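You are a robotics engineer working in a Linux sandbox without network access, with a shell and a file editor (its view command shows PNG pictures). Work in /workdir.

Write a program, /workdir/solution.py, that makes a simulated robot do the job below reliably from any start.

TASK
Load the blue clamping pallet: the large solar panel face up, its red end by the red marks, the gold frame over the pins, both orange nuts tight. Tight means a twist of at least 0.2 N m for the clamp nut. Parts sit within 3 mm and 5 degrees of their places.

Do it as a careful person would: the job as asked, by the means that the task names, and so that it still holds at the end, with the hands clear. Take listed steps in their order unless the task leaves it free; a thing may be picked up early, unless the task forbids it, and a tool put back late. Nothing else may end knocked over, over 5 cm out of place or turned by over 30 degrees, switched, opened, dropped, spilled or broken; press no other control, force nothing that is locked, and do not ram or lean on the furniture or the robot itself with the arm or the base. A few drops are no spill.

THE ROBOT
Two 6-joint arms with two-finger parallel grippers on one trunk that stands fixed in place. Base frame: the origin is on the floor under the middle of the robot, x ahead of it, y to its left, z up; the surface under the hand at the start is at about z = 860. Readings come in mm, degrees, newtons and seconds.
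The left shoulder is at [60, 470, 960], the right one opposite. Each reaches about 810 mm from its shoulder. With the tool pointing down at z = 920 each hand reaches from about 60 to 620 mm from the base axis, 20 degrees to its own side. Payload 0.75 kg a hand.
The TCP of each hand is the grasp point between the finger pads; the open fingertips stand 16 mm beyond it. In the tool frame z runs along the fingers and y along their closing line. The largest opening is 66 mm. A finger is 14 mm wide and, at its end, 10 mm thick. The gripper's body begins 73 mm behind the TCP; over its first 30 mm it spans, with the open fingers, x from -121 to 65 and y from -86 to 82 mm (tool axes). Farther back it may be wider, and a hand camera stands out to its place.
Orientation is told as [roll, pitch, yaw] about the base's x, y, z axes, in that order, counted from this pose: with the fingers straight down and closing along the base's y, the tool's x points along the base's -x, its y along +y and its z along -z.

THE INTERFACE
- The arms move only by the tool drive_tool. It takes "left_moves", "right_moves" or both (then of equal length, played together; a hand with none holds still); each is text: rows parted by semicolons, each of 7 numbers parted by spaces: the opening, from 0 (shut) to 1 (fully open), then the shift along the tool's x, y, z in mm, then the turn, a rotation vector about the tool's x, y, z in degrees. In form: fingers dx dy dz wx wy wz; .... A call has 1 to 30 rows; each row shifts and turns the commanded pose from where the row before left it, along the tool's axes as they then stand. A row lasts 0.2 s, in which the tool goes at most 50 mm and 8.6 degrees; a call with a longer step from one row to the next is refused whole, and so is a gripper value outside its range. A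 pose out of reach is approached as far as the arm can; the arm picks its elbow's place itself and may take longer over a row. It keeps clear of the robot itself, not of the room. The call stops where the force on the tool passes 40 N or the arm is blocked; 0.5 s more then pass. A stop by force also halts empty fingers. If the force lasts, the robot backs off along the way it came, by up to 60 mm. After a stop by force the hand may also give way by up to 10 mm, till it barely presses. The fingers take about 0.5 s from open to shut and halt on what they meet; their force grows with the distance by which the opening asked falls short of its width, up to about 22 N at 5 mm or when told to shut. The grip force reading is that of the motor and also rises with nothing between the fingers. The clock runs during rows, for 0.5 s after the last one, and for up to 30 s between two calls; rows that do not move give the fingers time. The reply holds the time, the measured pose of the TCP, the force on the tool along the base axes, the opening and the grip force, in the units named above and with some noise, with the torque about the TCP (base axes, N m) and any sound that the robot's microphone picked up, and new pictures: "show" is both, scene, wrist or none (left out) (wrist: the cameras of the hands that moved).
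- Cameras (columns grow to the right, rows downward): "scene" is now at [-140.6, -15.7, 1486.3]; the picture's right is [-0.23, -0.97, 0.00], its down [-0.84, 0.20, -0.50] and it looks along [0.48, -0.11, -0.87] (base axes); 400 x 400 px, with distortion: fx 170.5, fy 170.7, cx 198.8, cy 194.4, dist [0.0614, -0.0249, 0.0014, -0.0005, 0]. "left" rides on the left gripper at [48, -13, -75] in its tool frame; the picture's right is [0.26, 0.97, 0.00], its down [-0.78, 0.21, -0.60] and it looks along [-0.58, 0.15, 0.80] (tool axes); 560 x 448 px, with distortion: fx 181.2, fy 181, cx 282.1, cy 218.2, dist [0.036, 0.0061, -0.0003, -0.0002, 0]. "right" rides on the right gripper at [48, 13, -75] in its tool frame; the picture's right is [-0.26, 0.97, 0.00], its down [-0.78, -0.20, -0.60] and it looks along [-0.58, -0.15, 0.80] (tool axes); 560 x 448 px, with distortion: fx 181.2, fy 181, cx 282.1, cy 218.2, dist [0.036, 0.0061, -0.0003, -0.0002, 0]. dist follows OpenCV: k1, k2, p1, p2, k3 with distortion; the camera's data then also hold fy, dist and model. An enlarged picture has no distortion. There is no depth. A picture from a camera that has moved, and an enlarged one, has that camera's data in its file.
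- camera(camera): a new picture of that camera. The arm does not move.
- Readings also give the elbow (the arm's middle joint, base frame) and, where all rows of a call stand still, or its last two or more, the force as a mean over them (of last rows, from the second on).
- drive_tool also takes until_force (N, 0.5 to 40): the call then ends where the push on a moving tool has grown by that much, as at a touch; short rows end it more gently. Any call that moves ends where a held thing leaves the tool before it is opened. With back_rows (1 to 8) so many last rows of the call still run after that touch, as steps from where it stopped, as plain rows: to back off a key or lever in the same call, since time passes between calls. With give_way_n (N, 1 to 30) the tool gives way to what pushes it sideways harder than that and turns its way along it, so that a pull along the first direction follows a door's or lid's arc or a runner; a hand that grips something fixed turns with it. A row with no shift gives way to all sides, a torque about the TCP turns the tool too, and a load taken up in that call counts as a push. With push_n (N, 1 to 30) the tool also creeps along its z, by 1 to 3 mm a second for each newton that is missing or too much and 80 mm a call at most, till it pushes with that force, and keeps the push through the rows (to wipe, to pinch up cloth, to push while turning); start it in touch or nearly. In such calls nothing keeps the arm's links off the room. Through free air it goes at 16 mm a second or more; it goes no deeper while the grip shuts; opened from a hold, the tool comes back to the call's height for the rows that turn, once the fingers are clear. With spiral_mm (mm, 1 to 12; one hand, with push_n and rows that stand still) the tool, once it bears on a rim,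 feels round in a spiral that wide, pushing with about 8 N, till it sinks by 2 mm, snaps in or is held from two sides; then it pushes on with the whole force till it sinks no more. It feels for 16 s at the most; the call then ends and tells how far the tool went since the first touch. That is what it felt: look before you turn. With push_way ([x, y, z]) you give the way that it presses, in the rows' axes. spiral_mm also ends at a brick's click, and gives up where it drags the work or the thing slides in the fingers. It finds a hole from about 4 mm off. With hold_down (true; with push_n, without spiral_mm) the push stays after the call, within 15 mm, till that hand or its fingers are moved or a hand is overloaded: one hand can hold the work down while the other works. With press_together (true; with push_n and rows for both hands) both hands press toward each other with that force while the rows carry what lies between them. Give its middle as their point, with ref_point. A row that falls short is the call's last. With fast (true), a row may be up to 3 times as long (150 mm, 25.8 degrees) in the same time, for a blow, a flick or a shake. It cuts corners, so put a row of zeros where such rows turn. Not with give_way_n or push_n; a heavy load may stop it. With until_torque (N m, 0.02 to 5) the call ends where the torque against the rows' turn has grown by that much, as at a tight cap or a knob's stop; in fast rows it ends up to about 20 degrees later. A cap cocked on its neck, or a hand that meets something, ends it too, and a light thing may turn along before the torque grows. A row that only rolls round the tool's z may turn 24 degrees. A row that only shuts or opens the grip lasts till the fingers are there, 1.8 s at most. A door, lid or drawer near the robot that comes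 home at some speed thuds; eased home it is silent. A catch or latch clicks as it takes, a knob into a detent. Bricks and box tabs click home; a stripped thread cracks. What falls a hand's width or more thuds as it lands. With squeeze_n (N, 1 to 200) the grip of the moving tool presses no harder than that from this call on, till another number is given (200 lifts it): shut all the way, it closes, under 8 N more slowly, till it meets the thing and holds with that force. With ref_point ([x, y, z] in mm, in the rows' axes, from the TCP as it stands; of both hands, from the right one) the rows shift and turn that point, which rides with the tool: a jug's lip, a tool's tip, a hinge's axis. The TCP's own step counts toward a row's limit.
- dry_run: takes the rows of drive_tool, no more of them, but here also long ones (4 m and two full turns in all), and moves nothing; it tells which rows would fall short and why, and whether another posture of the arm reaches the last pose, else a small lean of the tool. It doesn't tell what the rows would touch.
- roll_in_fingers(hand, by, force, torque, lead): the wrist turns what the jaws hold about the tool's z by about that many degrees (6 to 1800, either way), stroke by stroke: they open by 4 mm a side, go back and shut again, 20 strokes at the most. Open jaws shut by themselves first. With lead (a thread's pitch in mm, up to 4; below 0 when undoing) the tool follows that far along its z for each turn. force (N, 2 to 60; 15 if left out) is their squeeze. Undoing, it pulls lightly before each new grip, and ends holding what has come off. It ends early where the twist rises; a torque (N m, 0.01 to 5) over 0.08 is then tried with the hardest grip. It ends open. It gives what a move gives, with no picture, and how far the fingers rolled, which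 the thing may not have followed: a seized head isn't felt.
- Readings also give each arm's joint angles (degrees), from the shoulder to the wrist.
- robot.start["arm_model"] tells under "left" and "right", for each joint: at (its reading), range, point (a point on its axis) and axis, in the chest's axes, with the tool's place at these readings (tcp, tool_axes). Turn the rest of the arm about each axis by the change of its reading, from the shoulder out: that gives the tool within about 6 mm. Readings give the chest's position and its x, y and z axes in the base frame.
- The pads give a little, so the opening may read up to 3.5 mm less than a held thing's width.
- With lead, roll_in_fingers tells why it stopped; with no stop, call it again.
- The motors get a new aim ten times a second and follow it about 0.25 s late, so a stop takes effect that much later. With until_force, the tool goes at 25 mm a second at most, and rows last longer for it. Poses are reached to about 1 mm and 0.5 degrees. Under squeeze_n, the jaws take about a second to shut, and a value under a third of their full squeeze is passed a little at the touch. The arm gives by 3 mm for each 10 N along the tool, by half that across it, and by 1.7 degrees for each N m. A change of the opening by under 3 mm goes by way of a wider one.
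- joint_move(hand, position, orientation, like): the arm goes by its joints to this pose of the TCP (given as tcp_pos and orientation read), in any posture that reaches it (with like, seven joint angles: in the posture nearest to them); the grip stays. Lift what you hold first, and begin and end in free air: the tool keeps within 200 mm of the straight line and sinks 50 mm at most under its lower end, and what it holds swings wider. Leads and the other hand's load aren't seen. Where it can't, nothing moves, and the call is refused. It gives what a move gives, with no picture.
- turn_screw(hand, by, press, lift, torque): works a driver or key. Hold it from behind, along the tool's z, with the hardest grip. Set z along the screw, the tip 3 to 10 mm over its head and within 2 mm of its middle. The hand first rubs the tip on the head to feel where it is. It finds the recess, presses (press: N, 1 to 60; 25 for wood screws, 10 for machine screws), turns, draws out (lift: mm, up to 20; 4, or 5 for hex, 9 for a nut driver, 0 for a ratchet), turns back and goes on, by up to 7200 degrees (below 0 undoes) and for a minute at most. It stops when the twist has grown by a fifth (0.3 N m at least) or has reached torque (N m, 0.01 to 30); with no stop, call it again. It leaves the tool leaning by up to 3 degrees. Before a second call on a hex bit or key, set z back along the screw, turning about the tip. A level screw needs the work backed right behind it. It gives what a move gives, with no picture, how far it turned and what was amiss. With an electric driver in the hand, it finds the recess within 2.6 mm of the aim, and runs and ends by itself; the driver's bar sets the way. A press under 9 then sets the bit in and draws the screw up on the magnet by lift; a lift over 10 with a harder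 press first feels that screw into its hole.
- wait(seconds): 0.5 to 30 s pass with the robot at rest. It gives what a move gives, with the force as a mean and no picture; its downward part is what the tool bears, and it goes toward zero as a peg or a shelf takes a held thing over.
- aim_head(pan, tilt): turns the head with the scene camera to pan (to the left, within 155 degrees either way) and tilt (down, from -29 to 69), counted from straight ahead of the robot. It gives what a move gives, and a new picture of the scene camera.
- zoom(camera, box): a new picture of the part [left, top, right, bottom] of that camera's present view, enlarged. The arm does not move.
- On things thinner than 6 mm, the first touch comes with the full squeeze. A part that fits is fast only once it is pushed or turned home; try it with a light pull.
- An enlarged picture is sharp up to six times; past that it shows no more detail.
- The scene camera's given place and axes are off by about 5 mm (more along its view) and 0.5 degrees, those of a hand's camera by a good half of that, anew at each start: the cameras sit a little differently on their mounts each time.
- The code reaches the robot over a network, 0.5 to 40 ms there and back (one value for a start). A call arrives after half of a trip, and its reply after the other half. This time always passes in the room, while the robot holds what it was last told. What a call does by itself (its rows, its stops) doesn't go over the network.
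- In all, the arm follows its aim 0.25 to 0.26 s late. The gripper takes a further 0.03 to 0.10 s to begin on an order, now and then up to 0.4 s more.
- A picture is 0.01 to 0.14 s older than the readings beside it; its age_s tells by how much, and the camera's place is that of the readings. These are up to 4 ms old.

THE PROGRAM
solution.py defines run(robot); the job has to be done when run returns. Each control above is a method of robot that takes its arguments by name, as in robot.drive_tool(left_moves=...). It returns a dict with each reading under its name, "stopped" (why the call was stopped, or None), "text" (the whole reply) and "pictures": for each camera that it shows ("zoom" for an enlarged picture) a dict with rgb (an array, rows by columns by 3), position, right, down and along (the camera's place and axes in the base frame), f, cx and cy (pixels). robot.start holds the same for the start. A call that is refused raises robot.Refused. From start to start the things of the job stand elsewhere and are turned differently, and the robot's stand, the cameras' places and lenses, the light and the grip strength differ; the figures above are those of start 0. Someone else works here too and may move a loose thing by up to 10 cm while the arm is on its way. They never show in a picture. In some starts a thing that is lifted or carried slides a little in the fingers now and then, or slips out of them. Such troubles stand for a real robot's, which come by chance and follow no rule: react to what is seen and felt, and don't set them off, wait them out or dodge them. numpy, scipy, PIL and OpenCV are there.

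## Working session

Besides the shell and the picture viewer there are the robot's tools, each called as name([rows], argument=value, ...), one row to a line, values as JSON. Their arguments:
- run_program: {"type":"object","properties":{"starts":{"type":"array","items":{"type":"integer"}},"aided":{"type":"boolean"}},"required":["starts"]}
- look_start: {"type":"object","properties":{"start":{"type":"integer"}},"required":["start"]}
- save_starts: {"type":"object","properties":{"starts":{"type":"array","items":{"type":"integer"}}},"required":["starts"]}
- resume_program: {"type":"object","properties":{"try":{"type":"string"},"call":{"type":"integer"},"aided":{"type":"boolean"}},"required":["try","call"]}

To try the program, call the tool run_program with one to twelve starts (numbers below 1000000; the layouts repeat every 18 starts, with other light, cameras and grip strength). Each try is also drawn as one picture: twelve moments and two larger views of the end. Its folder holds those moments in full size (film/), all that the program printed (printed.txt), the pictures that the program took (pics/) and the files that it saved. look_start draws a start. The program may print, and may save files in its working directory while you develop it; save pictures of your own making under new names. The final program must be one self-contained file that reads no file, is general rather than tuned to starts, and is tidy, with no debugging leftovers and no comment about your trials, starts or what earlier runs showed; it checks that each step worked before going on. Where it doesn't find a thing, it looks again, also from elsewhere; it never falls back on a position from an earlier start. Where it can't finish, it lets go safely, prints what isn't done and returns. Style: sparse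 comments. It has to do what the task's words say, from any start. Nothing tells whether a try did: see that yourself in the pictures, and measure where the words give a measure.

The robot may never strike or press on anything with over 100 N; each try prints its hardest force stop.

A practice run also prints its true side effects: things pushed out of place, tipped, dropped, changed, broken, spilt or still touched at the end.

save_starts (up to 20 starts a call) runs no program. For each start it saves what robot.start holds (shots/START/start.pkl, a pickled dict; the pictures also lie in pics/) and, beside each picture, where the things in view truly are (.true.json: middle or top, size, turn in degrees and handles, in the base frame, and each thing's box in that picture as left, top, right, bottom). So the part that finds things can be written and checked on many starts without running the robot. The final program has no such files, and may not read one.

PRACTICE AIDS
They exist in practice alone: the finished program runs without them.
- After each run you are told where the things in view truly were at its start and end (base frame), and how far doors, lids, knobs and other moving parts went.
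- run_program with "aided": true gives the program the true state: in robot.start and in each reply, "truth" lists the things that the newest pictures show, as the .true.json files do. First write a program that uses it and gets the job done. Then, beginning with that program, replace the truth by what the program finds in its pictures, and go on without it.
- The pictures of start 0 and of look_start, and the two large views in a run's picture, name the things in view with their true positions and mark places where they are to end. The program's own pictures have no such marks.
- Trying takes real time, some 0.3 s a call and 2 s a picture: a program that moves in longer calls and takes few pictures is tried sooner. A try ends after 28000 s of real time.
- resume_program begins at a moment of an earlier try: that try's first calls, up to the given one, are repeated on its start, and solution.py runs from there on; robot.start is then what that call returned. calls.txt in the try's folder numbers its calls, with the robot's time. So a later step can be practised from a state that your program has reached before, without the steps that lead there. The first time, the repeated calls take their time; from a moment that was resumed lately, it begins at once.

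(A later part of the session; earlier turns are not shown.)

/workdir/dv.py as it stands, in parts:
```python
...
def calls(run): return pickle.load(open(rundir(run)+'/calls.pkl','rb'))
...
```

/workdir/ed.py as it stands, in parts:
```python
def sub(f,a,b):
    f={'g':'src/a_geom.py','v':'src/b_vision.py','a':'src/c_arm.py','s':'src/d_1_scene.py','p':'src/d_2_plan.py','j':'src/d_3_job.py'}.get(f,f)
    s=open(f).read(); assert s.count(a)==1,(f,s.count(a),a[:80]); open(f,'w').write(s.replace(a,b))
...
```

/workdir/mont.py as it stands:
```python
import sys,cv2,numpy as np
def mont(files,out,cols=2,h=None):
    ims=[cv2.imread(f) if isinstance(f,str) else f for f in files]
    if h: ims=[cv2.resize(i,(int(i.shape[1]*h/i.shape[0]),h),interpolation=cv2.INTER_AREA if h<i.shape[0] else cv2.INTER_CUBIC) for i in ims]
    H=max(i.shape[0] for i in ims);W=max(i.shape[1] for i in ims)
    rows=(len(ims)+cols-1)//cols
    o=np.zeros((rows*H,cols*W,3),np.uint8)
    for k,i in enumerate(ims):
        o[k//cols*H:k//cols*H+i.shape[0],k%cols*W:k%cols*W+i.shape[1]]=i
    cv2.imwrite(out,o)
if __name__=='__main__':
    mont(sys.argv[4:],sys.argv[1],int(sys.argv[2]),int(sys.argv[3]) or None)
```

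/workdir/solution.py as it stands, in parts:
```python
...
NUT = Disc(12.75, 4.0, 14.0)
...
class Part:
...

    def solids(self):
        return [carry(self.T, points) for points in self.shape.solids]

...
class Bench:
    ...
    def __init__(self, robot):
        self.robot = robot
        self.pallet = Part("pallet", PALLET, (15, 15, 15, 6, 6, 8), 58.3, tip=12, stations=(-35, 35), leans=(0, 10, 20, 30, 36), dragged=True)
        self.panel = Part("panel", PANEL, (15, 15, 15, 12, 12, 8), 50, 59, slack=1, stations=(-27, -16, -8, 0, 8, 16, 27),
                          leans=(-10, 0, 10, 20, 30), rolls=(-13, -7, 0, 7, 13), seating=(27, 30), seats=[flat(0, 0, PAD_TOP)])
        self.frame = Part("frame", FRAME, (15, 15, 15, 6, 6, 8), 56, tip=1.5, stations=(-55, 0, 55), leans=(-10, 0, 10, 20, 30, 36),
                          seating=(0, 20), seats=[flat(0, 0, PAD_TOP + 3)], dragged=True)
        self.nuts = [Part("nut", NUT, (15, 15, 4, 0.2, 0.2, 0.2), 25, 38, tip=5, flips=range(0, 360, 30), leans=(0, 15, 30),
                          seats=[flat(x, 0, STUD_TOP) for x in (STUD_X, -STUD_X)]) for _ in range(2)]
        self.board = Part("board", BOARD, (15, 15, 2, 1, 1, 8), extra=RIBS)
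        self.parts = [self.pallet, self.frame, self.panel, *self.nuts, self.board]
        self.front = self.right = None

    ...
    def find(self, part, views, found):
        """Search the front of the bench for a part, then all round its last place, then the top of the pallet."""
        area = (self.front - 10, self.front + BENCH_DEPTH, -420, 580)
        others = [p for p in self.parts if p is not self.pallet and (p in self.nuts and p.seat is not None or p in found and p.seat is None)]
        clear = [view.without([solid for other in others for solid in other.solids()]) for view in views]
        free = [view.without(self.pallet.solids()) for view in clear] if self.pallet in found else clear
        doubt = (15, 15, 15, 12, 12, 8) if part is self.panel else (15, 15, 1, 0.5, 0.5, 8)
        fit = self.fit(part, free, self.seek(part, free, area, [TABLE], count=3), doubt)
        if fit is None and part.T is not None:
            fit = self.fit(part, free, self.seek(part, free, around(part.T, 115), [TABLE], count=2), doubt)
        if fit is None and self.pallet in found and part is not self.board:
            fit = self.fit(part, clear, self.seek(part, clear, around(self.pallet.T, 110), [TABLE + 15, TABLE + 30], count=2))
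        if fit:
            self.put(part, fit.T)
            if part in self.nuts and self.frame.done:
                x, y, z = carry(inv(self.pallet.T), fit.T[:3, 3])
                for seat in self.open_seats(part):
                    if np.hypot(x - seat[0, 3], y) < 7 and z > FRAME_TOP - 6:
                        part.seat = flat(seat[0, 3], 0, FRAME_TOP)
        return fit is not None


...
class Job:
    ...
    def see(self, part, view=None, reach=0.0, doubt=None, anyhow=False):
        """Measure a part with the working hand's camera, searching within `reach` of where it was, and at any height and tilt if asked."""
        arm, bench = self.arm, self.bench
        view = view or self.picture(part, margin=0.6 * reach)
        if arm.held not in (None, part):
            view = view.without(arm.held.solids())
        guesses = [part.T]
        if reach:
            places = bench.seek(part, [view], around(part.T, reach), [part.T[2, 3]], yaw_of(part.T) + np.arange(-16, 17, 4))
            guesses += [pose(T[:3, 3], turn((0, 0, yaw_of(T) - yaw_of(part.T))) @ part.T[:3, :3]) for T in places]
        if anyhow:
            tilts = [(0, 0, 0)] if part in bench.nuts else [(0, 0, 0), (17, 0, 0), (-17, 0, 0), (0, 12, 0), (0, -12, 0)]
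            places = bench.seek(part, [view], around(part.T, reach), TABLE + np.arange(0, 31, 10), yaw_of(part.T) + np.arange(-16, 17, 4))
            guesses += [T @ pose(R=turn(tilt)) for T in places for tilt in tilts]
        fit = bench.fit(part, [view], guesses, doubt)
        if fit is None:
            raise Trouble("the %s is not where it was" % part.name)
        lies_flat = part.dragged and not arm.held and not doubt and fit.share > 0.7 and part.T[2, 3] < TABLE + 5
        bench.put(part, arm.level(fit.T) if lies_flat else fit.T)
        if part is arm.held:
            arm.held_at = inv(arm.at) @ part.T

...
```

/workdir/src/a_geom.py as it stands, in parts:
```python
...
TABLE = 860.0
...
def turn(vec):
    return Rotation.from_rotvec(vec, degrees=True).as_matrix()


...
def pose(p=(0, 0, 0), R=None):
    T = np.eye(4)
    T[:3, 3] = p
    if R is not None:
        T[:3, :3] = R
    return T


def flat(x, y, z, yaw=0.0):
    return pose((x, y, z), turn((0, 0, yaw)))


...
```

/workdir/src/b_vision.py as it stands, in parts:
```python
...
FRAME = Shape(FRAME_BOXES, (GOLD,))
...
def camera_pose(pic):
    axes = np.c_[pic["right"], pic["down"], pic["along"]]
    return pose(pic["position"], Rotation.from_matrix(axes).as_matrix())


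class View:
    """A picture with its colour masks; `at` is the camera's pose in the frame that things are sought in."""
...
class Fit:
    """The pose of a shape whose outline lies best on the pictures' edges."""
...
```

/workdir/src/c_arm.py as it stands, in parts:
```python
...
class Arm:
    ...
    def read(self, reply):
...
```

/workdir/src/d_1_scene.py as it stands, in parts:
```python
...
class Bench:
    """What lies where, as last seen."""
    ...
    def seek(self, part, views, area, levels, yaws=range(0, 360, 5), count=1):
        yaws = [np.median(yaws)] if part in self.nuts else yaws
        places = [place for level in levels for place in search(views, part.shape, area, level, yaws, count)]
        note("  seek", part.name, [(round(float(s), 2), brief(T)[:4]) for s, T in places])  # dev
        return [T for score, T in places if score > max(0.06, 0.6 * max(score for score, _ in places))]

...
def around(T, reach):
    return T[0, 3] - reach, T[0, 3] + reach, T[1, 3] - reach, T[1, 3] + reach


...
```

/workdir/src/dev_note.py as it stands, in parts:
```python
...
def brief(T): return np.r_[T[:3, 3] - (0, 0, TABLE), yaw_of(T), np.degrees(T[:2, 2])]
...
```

View /workdir/runs/049_start133/pics/194_zoom.png

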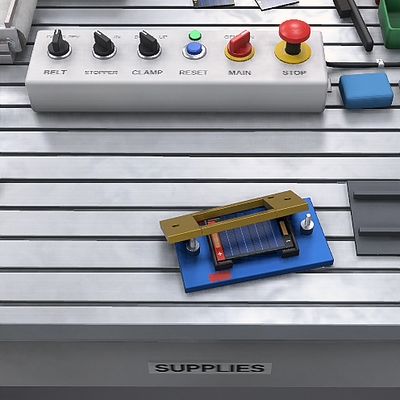

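```bash
cd /workdir; cat src/d_2_plan.py; cat src/dev_note.py; cat ed.py
```

```text
# ---------------------------------------------------------------- choosing grips and moves

BARRED = 1000.0
SPARE = 12.0
BRACES = np.array([flat(0, 0, 0, flip) @ grip_pose(0, 4, 4, 0, 52, 0) for flip in (0, -20, 20, -36, 36)])
BODY = np.array([(x, y * side, -73.0) for x, y in ((-121, 30), (-38, 86), (32, 86), (65, 28)) for side in (1, -1)])


def bar(over):
    return np.where(over > 0, BARRED + 10 * over, 0)


class Planner:
    """Costs come as arrays over (..., hand, grip); BARRED or more means that it cannot be done."""

    def __init__(self, bench):
        self.bench = bench

    def strain(self, tools, spare=0.0):
        """The cost of tool poses, by the arm's reach and by the room under the gripper's body."""
        body = carry_all(tools, BODY)
        floor = TABLE + np.interp(body[..., 0] - self.bench.front, (270, 280, 310, 320), (38, 66, 66, 88))
        overs = [np.maximum(overreach(hand, tools) + spare, 2 * (floor - body[..., 2]).max(-1)) for hand in SIDE]
        return np.stack([bar(over) + 0.2 * excess(over, -25) for over in overs], -2)

    def taking(self, part):
        """The cost of gripping a part where it lies, with the things round it in the fingers' way."""
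        lowest = carry(part.T, part.shape.corners)[:, 2].min() - TABLE
        tools = raised(part.T, -lowest if lowest < 2.5 else 0) @ part.grips
        across = np.linspace(part.width / 2 + 2, part.opening / 2 + 10, 6)
        tips = carry_all(tools, np.array([(x, y, TIP) for x in (-7, 0, 7) for y in (*across, *-across)]))
        others = [p for p in self.bench.parts if p.T is not None and p is not part and (p.seat is None or part is not self.bench.pallet)]
        rise = np.max([TABLE - tips[..., 2]] + [p.depth(tips) for p in others], (0, 2))
        return self.strain(tools) + bar(rise - part.slack) + 4 * np.clip(rise, -2, 3) + 8 + 60 * np.abs(tools[:, 2, 1]) + part.costs

    def bracing(self, nut, poses, spare=0.0):
        """The cost of steadying the pallet against a nut's twist; the hand must come from its own side."""
        tools = poses[..., None, :, :] @ braces(nut)
        across = np.stack([-SIDE[hand] * tools[..., 1, 2] for hand in SIDE], -2)
        return self.strain(tools, spare) + bar(100 * (0.5 - across)) - 20 * (across - 0.8) + (0, 5, 5, 14, 14)

    def seating(self, part, pallet, grips):
        """The cost of holding a part in its seat, with the pallet where it is or at supposed poses."""
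        poses, spare = (self.bench.pallet.T, 0) if pallet is None else (pallet, SPARE)
        if part.down:
            tools = (poses @ part.seat)[..., None, :, :] @ part.grips[grips]
            facing = np.sign(part.seat[0, 3]) * part.grips[grips, 0, 0]
            return self.strain(tools, spare) + bar(facing - 0.1) + self.bracing(part, poses, spare).min(-1, keepdims=True)[..., ::-1, :]
        if part in self.bench.nuts:
            tools = [(poses @ seat)[..., None, :, :] @ part.grips[part.seating] for seat in self.bench.open_seats(part)]
            return sum(self.strain(each, spare).min(-1, keepdims=True) for each in tools)
        return self.strain((poses @ part.seats[0])[..., None, :, :] @ part.grips[grips], spare)

    def loading(self, part, pallet=None, lies=None):
        """The cost of bringing a part to its seat with one of its seating grips; `lies` are supposed poses of it."""
        if lies is not None:
            grips = part.seating[np.abs(part.grips[part.seating, 2, 1]) < 0.01]
            return self.strain(lies[:, None] @ part.grips[grips], SPARE) + part.costs[grips] + self.seating(part, None, grips)
        if part.seat is not None and pallet is not None:
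            return self.seating(part, pallet, part.seating)
        take = self.taking(part)[:, part.seating]
        few = np.arange(len(part.seating)) if pallet is None else np.unique(take.argsort()[:, :30])
        return take[:, few] + self.seating(part, pallet, part.seating[few])

    def gap(self, part, places, *ignored):
        """The free room round a part at these places."""
        bench, poses = self.bench, flats(places.reshape(-1, 3))
        middle = np.abs(poses[:, 0, 3] - bench.front - BENCH_DEPTH / 2)
        along, across = (np.abs(poses[:, :2, :2]) @ part.half).T
        gap = np.minimum(BENCH_DEPTH / 2 + 8 - middle - along, poses[:, 1, 3] - across - bench.right)
        for other in bench.loose(part, *ignored):
            near = np.linalg.norm(poses[:, :2, 3] - other.T[:2, 3], axis=1) < np.hypot(*part.half) + np.hypot(*other.half) + 40
            if near.any():
                gap[near] = np.minimum(gap[near], room(part.half, poses[near], other.footprint()))
        return gap.reshape(places.shape[:-1])

    def free_places(self, part, dragged=False, turning=True, margin=18):
        """Places that the part can be brought to, each with a cost for its distance and its lack of room."""
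        start, front = place_of(part.T), self.bench.front
        turns = [0] if part in self.bench.nuts or not turning else range(-105, 106, 15) if dragged else range(-180, 180, 20)
        xs, ys = np.arange(front + 25, front + BENCH_DEPTH, 10), np.arange(self.bench.right + 25, 400, 10)
        goals = np.array(list(itertools.product(xs, ys, start[2] + np.array(turns))))
        goals = goals[self.gap(part, goals) > margin]
        if dragged:
            under = [other for other in self.bench.loose(part) if room(part.half, part.T[None], other.footprint())[0] < -4]
            least = min(margin if turning else margin / 4, self.gap(part, start, *under) - 2)
            for t in np.arange(1, 10) / 10:
                goals = goals[self.gap(part, start + (goals - start) * t, *under) > least]
        gap = self.gap(part, goals)
        return goals, 0.03 * np.linalg.norm(goals - start, axis=1) + 0.3 * excess(40, gap) + 3 * excess(21, gap)

    def best_move(self, part, outlook):
        """The move of a part after which `outlook` of its pose is lowest: (cost, hand, grip, place)."""
        dragged = part.dragged and part.T[2, 3] < TABLE + 5
        goals, cost = self.free_places(part, dragged, margin=14 if dragged else 18)
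        taking = self.taking(part)
        tried = np.unique(taking.argsort()[:, :20])
        tools = flats(goals)[:, None] @ part.grips[tried]
        grips = taking[:, tried] + self.strain(tools, SPARE / 2)
        for k, hand in enumerate(SIDE):
            spin = sum(heading(hand, tools)) - sum(heading(hand, part.T @ part.grips[tried]))
            grips[:, k] += BARRED * (dragged & (np.abs(spin - goals[:, 2:] + yaw_of(part.T)) > 90))
        able = grips.min((1, 2), initial=np.inf) < BARRED
        if not able.any():
            return np.inf, None, None, None
        goals, grips = goals[able], grips[able]
        total = grips + (cost[able] + outlook(flats(goals)))[:, None, None]
        goal, hand, grip = np.unravel_index(np.where(grips < BARRED, total, np.inf).argmin(), total.shape)
        return total[goal, hand, grip], list(SIDE)[hand], tried[grip], goals[goal]

    def next_move(self, part, later):
        """What to move so that a part can be loaded: (thing, hand, grip, place), or None where no grip helps."""
        pallet = self.bench.pallet

        def ahead(poses=None):
            return 0.02 * sum(cheapest(self.loading(other, poses)) for other in later)

        def part_move():
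            return (*self.best_move(part, lambda poses: cheapest(self.loading(part, lies=poses)) + ahead()), part)

        def making_room(poses):
            totals, stands = np.full(len(poses), np.inf), pallet.T
            useful = np.flatnonzero(cheapest(self.seating(part, poses, part.seating)) < BARRED)
            for k in useful[::len(useful) // 25 + 1]:
                pallet.T = poses[k]
                totals[k] = part_move()[0]
            pallet.T = stands
            return totals

        moves = [(*self.best_move(pallet, lambda poses: cheapest(self.loading(part, poses)) + ahead(poses)), pallet)]
        if part.seat is None:
            moves.append(part_move())
            if min(move[0] for move in moves) >= BARRED:
                moves.append((*self.best_move(pallet, making_room), pallet))
        cost, hand, grip, place, thing = min(moves, key=lambda move: move[0])
        note("PLAN", part.name, np.array([m[0] for m in moves]))  # dev
        nearer = cost < self.loading(part).min() + ahead() and (part.seat is not None or self.taking(part).min() < BARRED)
        return (thing, hand, grip, place) if cost < BARRED or nearer else None

    def best_place(self, part, hand, grip):
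        """Where to lay down a part that this hand holds by this grip."""
        goals, cost = self.free_places(part)
        if not len(goals):
            raise Trouble("there is no room for the %s" % part.name)
        strain = self.strain(flats(goals)[:, None] @ grip, SPARE / 2)[:, list(SIDE).index(hand), 0]
        return goals[(cost + strain + 9 * strain * (strain >= BARRED) + cheapest(self.loading(part, lies=flats(goals)))).argmin()]

    def best_slide(self, part):
        """How to draw a part that no grip fits to the nearest place where one does: (hand, the tool's lean, way)."""
        for margin in (18, 12, 4):
            goals, cost = self.free_places(part, dragged=True, turning=False, margin=margin)
            cost = 5 * cost + cheapest(self.strain(flats(goals)[:, None] @ part.grips, 2 * SPARE) + part.costs)
            ways = np.c_[goals[:, :2] - part.T[:2, 3], np.zeros(len(goals))]
            options = []
            for (k, hand), lean in itertools.product(enumerate(SIDE), (0, 15, 25, 33)):
                tools = np.tile(touch_pose(part, hand, lean), (len(ways) + 1, 1, 1))
                tools[1:, :3, 3] += ways
                strain = self.strain(tools, SPARE / 2)[k]
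                options += [(total, hand, lean, way) for total, way in zip(cost + strain[0] + strain[1:] + lean / 2, ways)
                            if total < BARRED and np.linalg.norm(way) > 10]
            if options:
                return min(options, key=lambda option: option[0])[1:]
        raise Trouble("the %s cannot be brought to the pallet" % part.name)


def braces(nut):
    """Tool poses on the pallet that straddle the other nut and lean well away from this one."""
    return flat(-nut.seat[0, 3], 0, FRAME_TOP, 0 if nut.seat[0, 3] > 0 else 180) @ BRACES


def touch_pose(part, hand, lean):
    """The shut fingertips on the middle of a part, pointing away from the shoulder."""
    x, y, z = carry(part.T, (0, 0, part.middle))
    return flat(x, y, z, np.degrees(np.arctan2(y - shoulder(hand)[1], x - shoulder(hand)[0]))) @ grip_pose(0, 0, 0, 0, lean, 0)


def cheapest(cost):
    return cost.min((-2, -1))
np.set_printoptions(precision=2, suppress=True, linewidth=200)
CALL = [0]
def note(*a):
    if not globals().get("REPLAY") or CALL[0] >= REPLAY[1] - 1:
        print("#%d" % CALL[0], *[round(float(x), 2) if isinstance(x, (float, np.floating)) else x for x in a])
def truth(r, name): return [t for t in r.get('truth', []) if t['name'] == name]
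def brief(T): return np.r_[T[:3, 3] - (0, 0, TABLE), yaw_of(T), np.degrees(T[:2, 2])]
VIEWS = []
LOUD = False
def shape_name(shape): return ([k for k, v in globals().items() if v is shape] + ["pallet_with_panel(%.2f,%.2f)" % tuple(shape.boxes[-1, :4].reshape(2, 2).mean(1) - (36.2, 0)) if len(shape.boxes) > 9 and shape.boxes[-1, 0] > 0 else "pallet_with_panel(%.2f,%.2f)" % tuple(shape.boxes[-1, :4].reshape(2, 2).mean(1) + (36.2, 0))])[0]
def tr(a):
    r = LAST[0]
    p = truth(r, "clamping pallet"); n = [t for t in truth(r, "clamp nut") if t["centre"][2] > 880]
    return [("true", t["centre"], t["yaw"]) for t in p] + [(t["centre"][2], wrap(t["yaw"] - p[0]["yaw"])) for t in n if p]
LAST = [{}]
def sub(f,a,b):
    f={'g':'src/a_geom.py','v':'src/b_vision.py','a':'src/c_arm.py','s':'src/d_1_scene.py','p':'src/d_2_plan.py','j':'src/d_3_job.py'}.get(f,f)
    s=open(f).read(); assert s.count(a)==1,(f,s.count(a),a[:80]); open(f,'w').write(s.replace(a,b))
def between(f,a,b,new):
    f={'g':'src/a_geom.py','v':'src/b_vision.py','a':'src/c_arm.py','s':'src/d_1_scene.py','p':'src/d_2_plan.py','j':'src/d_3_job.py'}.get(f,f)
    s=open(f).read(); assert s.count(a)==1,(f,s.count(a),a); i=s.index(a); j=s.index(b,i+len(a)) if b else len(s)
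    open(f,'w').write(s[:i]+new+s[j:])
```

```bash
cd /workdir; cat runs/049_start133/pics/194_zoom.json; cat > tmp/s133.py <<'E'
exec(open('/workdir/dv.py').read())
def load(p):
    d=json.load(open(p+'.json')); d['rgb']=cv2.imread(p+'.png')[...,::-1].copy(); return d
C=calls('049_start133')
print(type(C),len(C)); c=C[-1]; print(type(c), [type(x) for x in c] if isinstance(c,(list,tuple)) else c.keys())
E
python3 tmp/s133.py; cat src/dev_main.py 2>/dev/null | head -60; ls src; cat build.sh
```

```text
{"position": [-127.8, -0.1, 1499.3], "right": [-0.0012, -1.0, 0.0], "down": [-0.7662, 0.0009, -0.6426], "along": [0.6426, -0.0008, -0.7662], "f": 743.7, "cx": 220.3, "cy": 176.6, "age_s": 0.034}<class 'list'> 431
<class 'tuple'> [<class 'str'>, <class 'dict'>, <class 'dict'>]
a_geom.py
b_vision.py
c_arm.py
d_1_scene.py
d_2_plan.py
d_3_job.py
dev_note.py
exp.py
z_log.py
#!/bin/bash
cd /workdir
case "$1" in
final) cat src/a_geom.py src/b_vision.py src/c_arm.py src/d_*.py | grep -v '# dev$' > solution.py;;
exp) cat src/a_geom.py src/b_vision.py src/c_arm.py src/dev_note.py $(ls src/d_*.py 2>/dev/null) src/exp.py src/z_log.py > solution.py;;
*) cat src/a_geom.py src/b_vision.py src/c_arm.py src/dev_note.py src/d_*.py src/z_log.py > solution.py;;
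esac
python3 -m py_compile solution.py
```

```bash
cd /workdir; cat > tmp/s133.py <<'E'
exec(open('/workdir/dv.py').read())
import os
if not os.path.exists('tmp/v133.pkl'):
    C=calls('049_start133')
    z=[c[2]['pictures']['zoom'] for c in C[165:182] if c[0]=='zoom' and c[1].get('camera')=='scene']
    tr_=[t for c in C[::-1] for t in c[2].get('truth',[]) if 'frame' in t['name']][:1]
    pickle.dump((z,tr_),open('tmp/v133.pkl','wb'))
z,t=pickle.load(open('tmp/v133.pkl','rb'));print(len(z),t)
for k in (0,3,6):
    vs=[View(p,camera_pose(p)) for p in z[k:k+3]]
    b=Bench(None); b.pallet.T=flat(315.47,-30.21,TABLE,-76.7)
    t0=time.time()
    G=b.seek(b.frame,vs,around(b.pallet.T,110),[TABLE+15,TABLE+30],count=2)
    for T in G:
        for tilt in [(0,0,0),(25,0,0),(-25,0,0),(0,12,0),(0,-12,0)]:
            f=Fit(vs,FRAME,T@pose(R=turn(tilt)),(15,15,15,12,12,8));print(tilt,f.count,round(f.share,2),brief(f.T))
    print(time.time()-t0)
E
python3 tmp/s133.py
```

```text
11 [{'name': 'clamp frame', 'centre': [341.0, -6.0, 889.0], 'size': [148.0, 56.0, 8.0], 'yaw': -73.0, 'tilt': 35, 'foot_top_z': [870.0, 909.0]}]
#0   seek frame [(0.3, array([323.47, -18.21,  15.  , 105.  ])), (0.24, array([351.47, -12.21,  15.  , 105.  ])), (0.28, array([311.47, -18.21,  30.  , 105.  ])), (0.25, array([339.47, -12.21,  30.  , 105.  ]))]
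(0, 0, 0) 322 0.67 [323.64 -15.98  29.27 108.56  26.61   6.43]
(25, 0, 0) 261 0.55 [323.47 -18.68  23.76 105.05  32.25  10.53]
(-25, 0, 0) 172 0.5 [320.39 -18.98  15.48 105.48 -26.05  -7.56]
(0, 12, 0) 326 0.68 [324.23 -15.97  28.49 108.41  26.55   6.53]
(0, -12, 0) 323 0.67 [323.28 -16.    29.77 108.69  26.66   6.35]
(0, 0, 0) 336 0.69 [326.74 -15.91  25.13 107.9   26.28   6.88]
(25, 0, 0) 335 0.69 [326.34 -15.93  25.67 107.98  26.33   6.83]
(-25, 0, 0) 171 0.38 [354.97 -11.49  19.99 104.74 -23.42  -3.57]
(0, 12, 0) 329 0.68 [327.45 -15.89  24.18 107.63  26.19   7.05]
(0, -12, 0) 336 0.69 [326.42 -15.92  25.56 108.    26.32   6.81]
(0, 0, 0) 198 0.39 [308.94 -20.27  31.99 110.68  -9.29  -7.13]
(25, 0, 0) 263 0.55 [321.19 -18.7   26.83 105.53  32.41  10.27]
(-25, 0, 0) 172 0.5 [308.41 -19.17  31.45 105.02 -26.17  -6.99]
(0, 12, 0) 329 0.68 [321.23 -15.97  32.5  109.09  26.85   6.1 ]
(0, -12, 0) 200 0.4 [307.16 -20.1   34.07 111.6   -9.48  -8.71]
(0, 0, 0) 326 0.68 [324.83 -15.96  27.69 108.31  26.49   6.59]
(25, 0, 0) 324 0.67 [323.99 -15.97  28.82 108.51  26.59   6.47]
(-25, 0, 0) 181 0.4 [344.63 -10.9   34.08 106.12 -22.81  -5.88]
(0, 12, 0) 332 0.69 [325.35 -15.95  26.99 108.17  26.42   6.7 ]
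(0, -12, 0) 327 0.68 [324.12 -15.97  28.64 108.54  26.58   6.44]
4.799325466156006
#0   seek frame [(0.28, array([321.47, -18.21,  15.  , 105.  ])), (0.25, array([349.47, -10.21,  15.  , 105.  ])), (0.27, array([309.47, -18.21,  30.  , 105.  ])), (0.24, array([337.47, -10.21,  30.  , 105.  ]))]
(0, 0, 0) 372 0.67 [323.19 -15.63  27.39 108.44  26.48   6.49]
(25, 0, 0) 288 0.52 [321.39 -18.17  24.12 105.12  32.19  10.33]
(-25, 0, 0) 204 0.5 [317.87 -18.31  16.13 105.14 -27.52  -7.13]
(0, 12, 0) 372 0.67 [323.9  -15.59  26.46 108.21  26.4    6.63]
(0, -12, 0) 374 0.67 [322.8  -15.66  27.9  108.58  26.53   6.4 ]
(0, 0, 0) 374 0.67 [326.32 -15.43  23.32 107.65  26.16   6.99]
(25, 0, 0) 375 0.68 [326.01 -15.46  23.71 107.71  26.2    6.95]
(-25, 0, 0) 159 0.32 [354.88  -9.76  24.42 103.13 -25.79  -5.02]
(0, 12, 0) 374 0.67 [326.65 -15.41  22.89 107.52  26.11   7.07]
(0, -12, 0) 374 0.68 [326.05 -15.46  23.66 107.74  26.19   6.93]
(0, 0, 0) 221 0.38 [306.1  -19.39  32.02 111.82 -13.32 -10.85]
(25, 0, 0) 286 0.52 [319.5  -18.25  26.62 105.48  32.3   10.12]
(-25, 0, 0) 201 0.49 [307.37 -18.35  29.48 107.05 -26.57 -10.14]
(0, 12, 0) 374 0.67 [320.81 -15.71  30.47 108.97  26.71   6.17]
(0, -12, 0) 220 0.37 [303.09 -18.98  36.46 112.2  -14.04 -12.88]
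(0, 0, 0) 373 0.67 [324.64 -15.55  25.5  108.08  26.33   6.71]
(25, 0, 0) 372 0.67 [323.63 -15.61  26.82 108.33  26.44   6.56]
(-25, 0, 0) 182 0.36 [344.01 -10.01  37.98 104.   -25.98  -5.46]
(0, 12, 0) 375 0.68 [325.24 -15.5   24.72 107.86  26.26   6.86]
(0, -12, 0) 372 0.67 [323.88 -15.6   26.5  108.31  26.42   6.57]
4.925434350967407
#0   seek frame [(0.31, array([325.47, -18.21,  15.  , 105.  ])), (0.24, array([353.47, -12.21,  15.  , 105.  ])), (0.28, array([315.47, -18.21,  30.  , -75.  ])), (0.2, array([343.47, -12.21,  30.  , -75.  ]))]
(0, 0, 0) 113 0.25 [322.26 -20.37  16.   104.51  -3.09   0.67]
(25, 0, 0) 257 0.55 [324.81 -18.58  24.67 104.99  32.35  10.59]
(-25, 0, 0) 142 0.42 [322.63 -18.88  15.4  105.46 -25.53  -7.61]
(0, 12, 0) 319 0.67 [325.35 -15.45  29.73 108.12  26.5    6.65]
(0, -12, 0) 316 0.67 [324.18 -15.42  31.33 108.46  26.65   6.42]
(0, 0, 0) 320 0.67 [327.93 -15.53  26.22 107.63  26.24   7.  ]
(25, 0, 0) 319 0.67 [327.44 -15.51  26.89 107.72  26.29   6.94]
(-25, 0, 0) 146 0.33 [356.87 -11.92  19.38 104.96 -23.16  -3.9 ]
(0, 12, 0) 318 0.67 [328.64 -15.58  25.26 107.34  26.13   7.2 ]
(0, -12, 0) 319 0.67 [327.51 -15.52  26.8  107.76  26.29   6.91]
(0, 0, 0) 160 0.33 [312.66 -20.    30.25 -69.59  -6.57  -5.09]
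(25, 0, 0) 180 0.48 [314.13 -18.43  29.6  -72.22 -23.42  -9.08]
(-25, 0, 0) 263 0.55 [321.16 -18.45  29.68 -74.2   32.61  10.12]
(0, 12, 0) 315 0.66 [320.04 -15.19  36.91 -70.68  27.08   5.85]
(0, -12, 0) 320 0.67 [321.91 -15.28  34.38 -71.09  26.88   6.11]
(0, 0, 0) 170 0.36 [333.11 -11.6   31.06 -71.21  12.13   0.78]
(25, 0, 0) 157 0.36 [346.65 -11.29  33.73 -75.01 -23.12  -3.91]
(-25, 0, 0) 317 0.67 [325.41 -15.46  29.66 -71.85  26.51   6.64]
(0, 12, 0) 318 0.67 [325.65 -15.47  29.33 -71.86  26.48   6.63]
(0, -12, 0) 137 0.31 [342.53 -12.5   25.96 -74.74   0.7    2.32]
4.360783815383911
```

```bash
cd /workdir; cat tmp/exp_drop.py; cat src/z_log.py; cat lg.sh
```

```text
REPLAY=None
DROP={"panel","frame","nut"}
RNG=[None]
_insert=Job.insert
def insert(self,seat,*a):
    arm=self.arm;part=arm.held
    if part.name in DROP:
        rng=RNG[0]
        for _ in range(50):
            d=rng.uniform(-1,1,3)*{"panel":(60,55,35),"frame":(60,55,35),"nut":(45,40,10)}[part.name]
            T=self.bench.pallet.T@seat@flat(d[0],d[1],0,d[2])@inv(arm.held_at)
            if overreach(arm.hand,arm.above(T))<10 and T[0,3]>self.bench.front+45: break
        DROP.discard(part.name);note("DROP",part.name,d)
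        arm.hover(T);arm.fingers(66 if part.name!="nut" else 40)
        raise Trouble("the %s dropped"%part.name)
    return _insert(self,seat,*a)
Job.insert=insert
_advance=Job.advance
def advance(self):
    if any(n.down for n in self.bench.nuts): print("TEST OK");raise SystemExit
    return _advance(self)
Job.advance=advance
_r0=run
def run(robot):
    RNG[0]=np.random.default_rng(int(1000*np.abs(robot.start["left_tcp_pos"]).sum()))
    try: _r0(robot)
    except SystemExit: pass

import pickle as _pk, glob as _gl
REPLAY = globals().get("REPLAY")
class _Rec:
    def __init__(s,robot):
        s._r=robot;s.Refused=robot.Refused;s.old=[]
        if REPLAY: s.old=_pk.load(open(_gl.glob('/workdir/runs/%s*/calls.pkl'%REPLAY[0])[0],'rb'))[:REPLAY[1]+1]
        s.start=s.old[0][2] if s.old else robot.start;s.log=[('start',{},s.start)]
    def __getattr__(s,n):
        f=getattr(s._r,n)
        def g(**k):
            i=len(s.log)
            if i<len(s.old):
                assert s.old[i][0]==n,(i,n,s.old[i][0]);r=s.old[i][2]
            else: r=f(**k)
            s.log.append((n,k,r));CALL[0]=i;LAST[0]=r;return r
        return g
_run=run
def run(robot):
    rec=_Rec(robot)
    import sys,io
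    out=sys.stdout;sys.stdout=log=open('log.txt','w',buffering=1)
    try: _run(rec)
    except Exception:
        import traceback;print(traceback.format_exc());print('TROUBLE CRASH',traceback.format_exc()[-120:].replace(chr(10),' '))
    finally:
        sys.stdout=out;log.close();L=open('log.txt').read().splitlines();T=[l.replace('TROUBLE the ','')[:60] for l in L if 'TROUBLE' in l];print(len(T),'troubles:',' | '.join(T[:4]),'||',L[-1][:90])
        _pk.dump(rec.log,open('calls.pkl','wb'));_pk.dump(VIEWS,open('views.pkl','wb'))
#!/bin/bash
# lg.sh RUN [from to] : the log without fits; with a range, in full
d=$(ls -d /workdir/runs/$1* | head -1)
if [ -z "$2" ]; then grep -v "seek\|  fit\|twist\|regrip\|  down\|  shut\|  held\|camera" $d/log.txt | cut -c1-170
else awk -v a=$2 -v b=$3 '{n=substr($1,2)+0; if(n>=a&&n<=b) print}' $d/log.txt | sed 's/array//g; s/  */ /g' | cut -c1-190; fi
```

```bash
cd /workdir
python3 - <<'E'
from ed import *
sub('s','''    def solids(self):
''','''    def leaning(self, places):
        """These level poses, and the same as they would be with one side resting on something."""
        tilts = [(0, 0, 0)] if self.shape is NUT else [(0, 0, 0), (20, 0, 0), (-20, 0, 0), (0, 12, 0), (0, -12, 0)]
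        return [T @ pose(R=turn(tilt)) for T in places for tilt in tilts]

    def solids(self):
''')
sub('s','''            fit = self.fit(part, clear, self.seek(part, clear, around(self.pallet.T, 110), [TABLE + 15, TABLE + 30], count=2))
''','''            places = self.seek(part, clear, around(self.pallet.T, 110), [TABLE + 15, TABLE + 30], count=2)
            fit = self.fit(part, clear, part.leaning(places))
''')
sub('s','FRAME, (15, 15, 15, 6, 6, 8), 56','FRAME, (15, 15, 15, 10, 6, 8), 56')
sub('j','''            tilts = [(0, 0, 0)] if part in bench.nuts else [(0, 0, 0), (17, 0, 0), (-17, 0, 0), (0, 12, 0), (0, -12, 0)]
''','')
sub('j','guesses += [T @ pose(R=turn(tilt)) for T in places for tilt in tilts]','guesses += part.leaning(places)')
E
./build.sh final; wc -l solution.py; python3 -m pyflakes solution.py 2>&1 | head
```

```text
1591 solution.py
python3.13: No module named pyflakes
```

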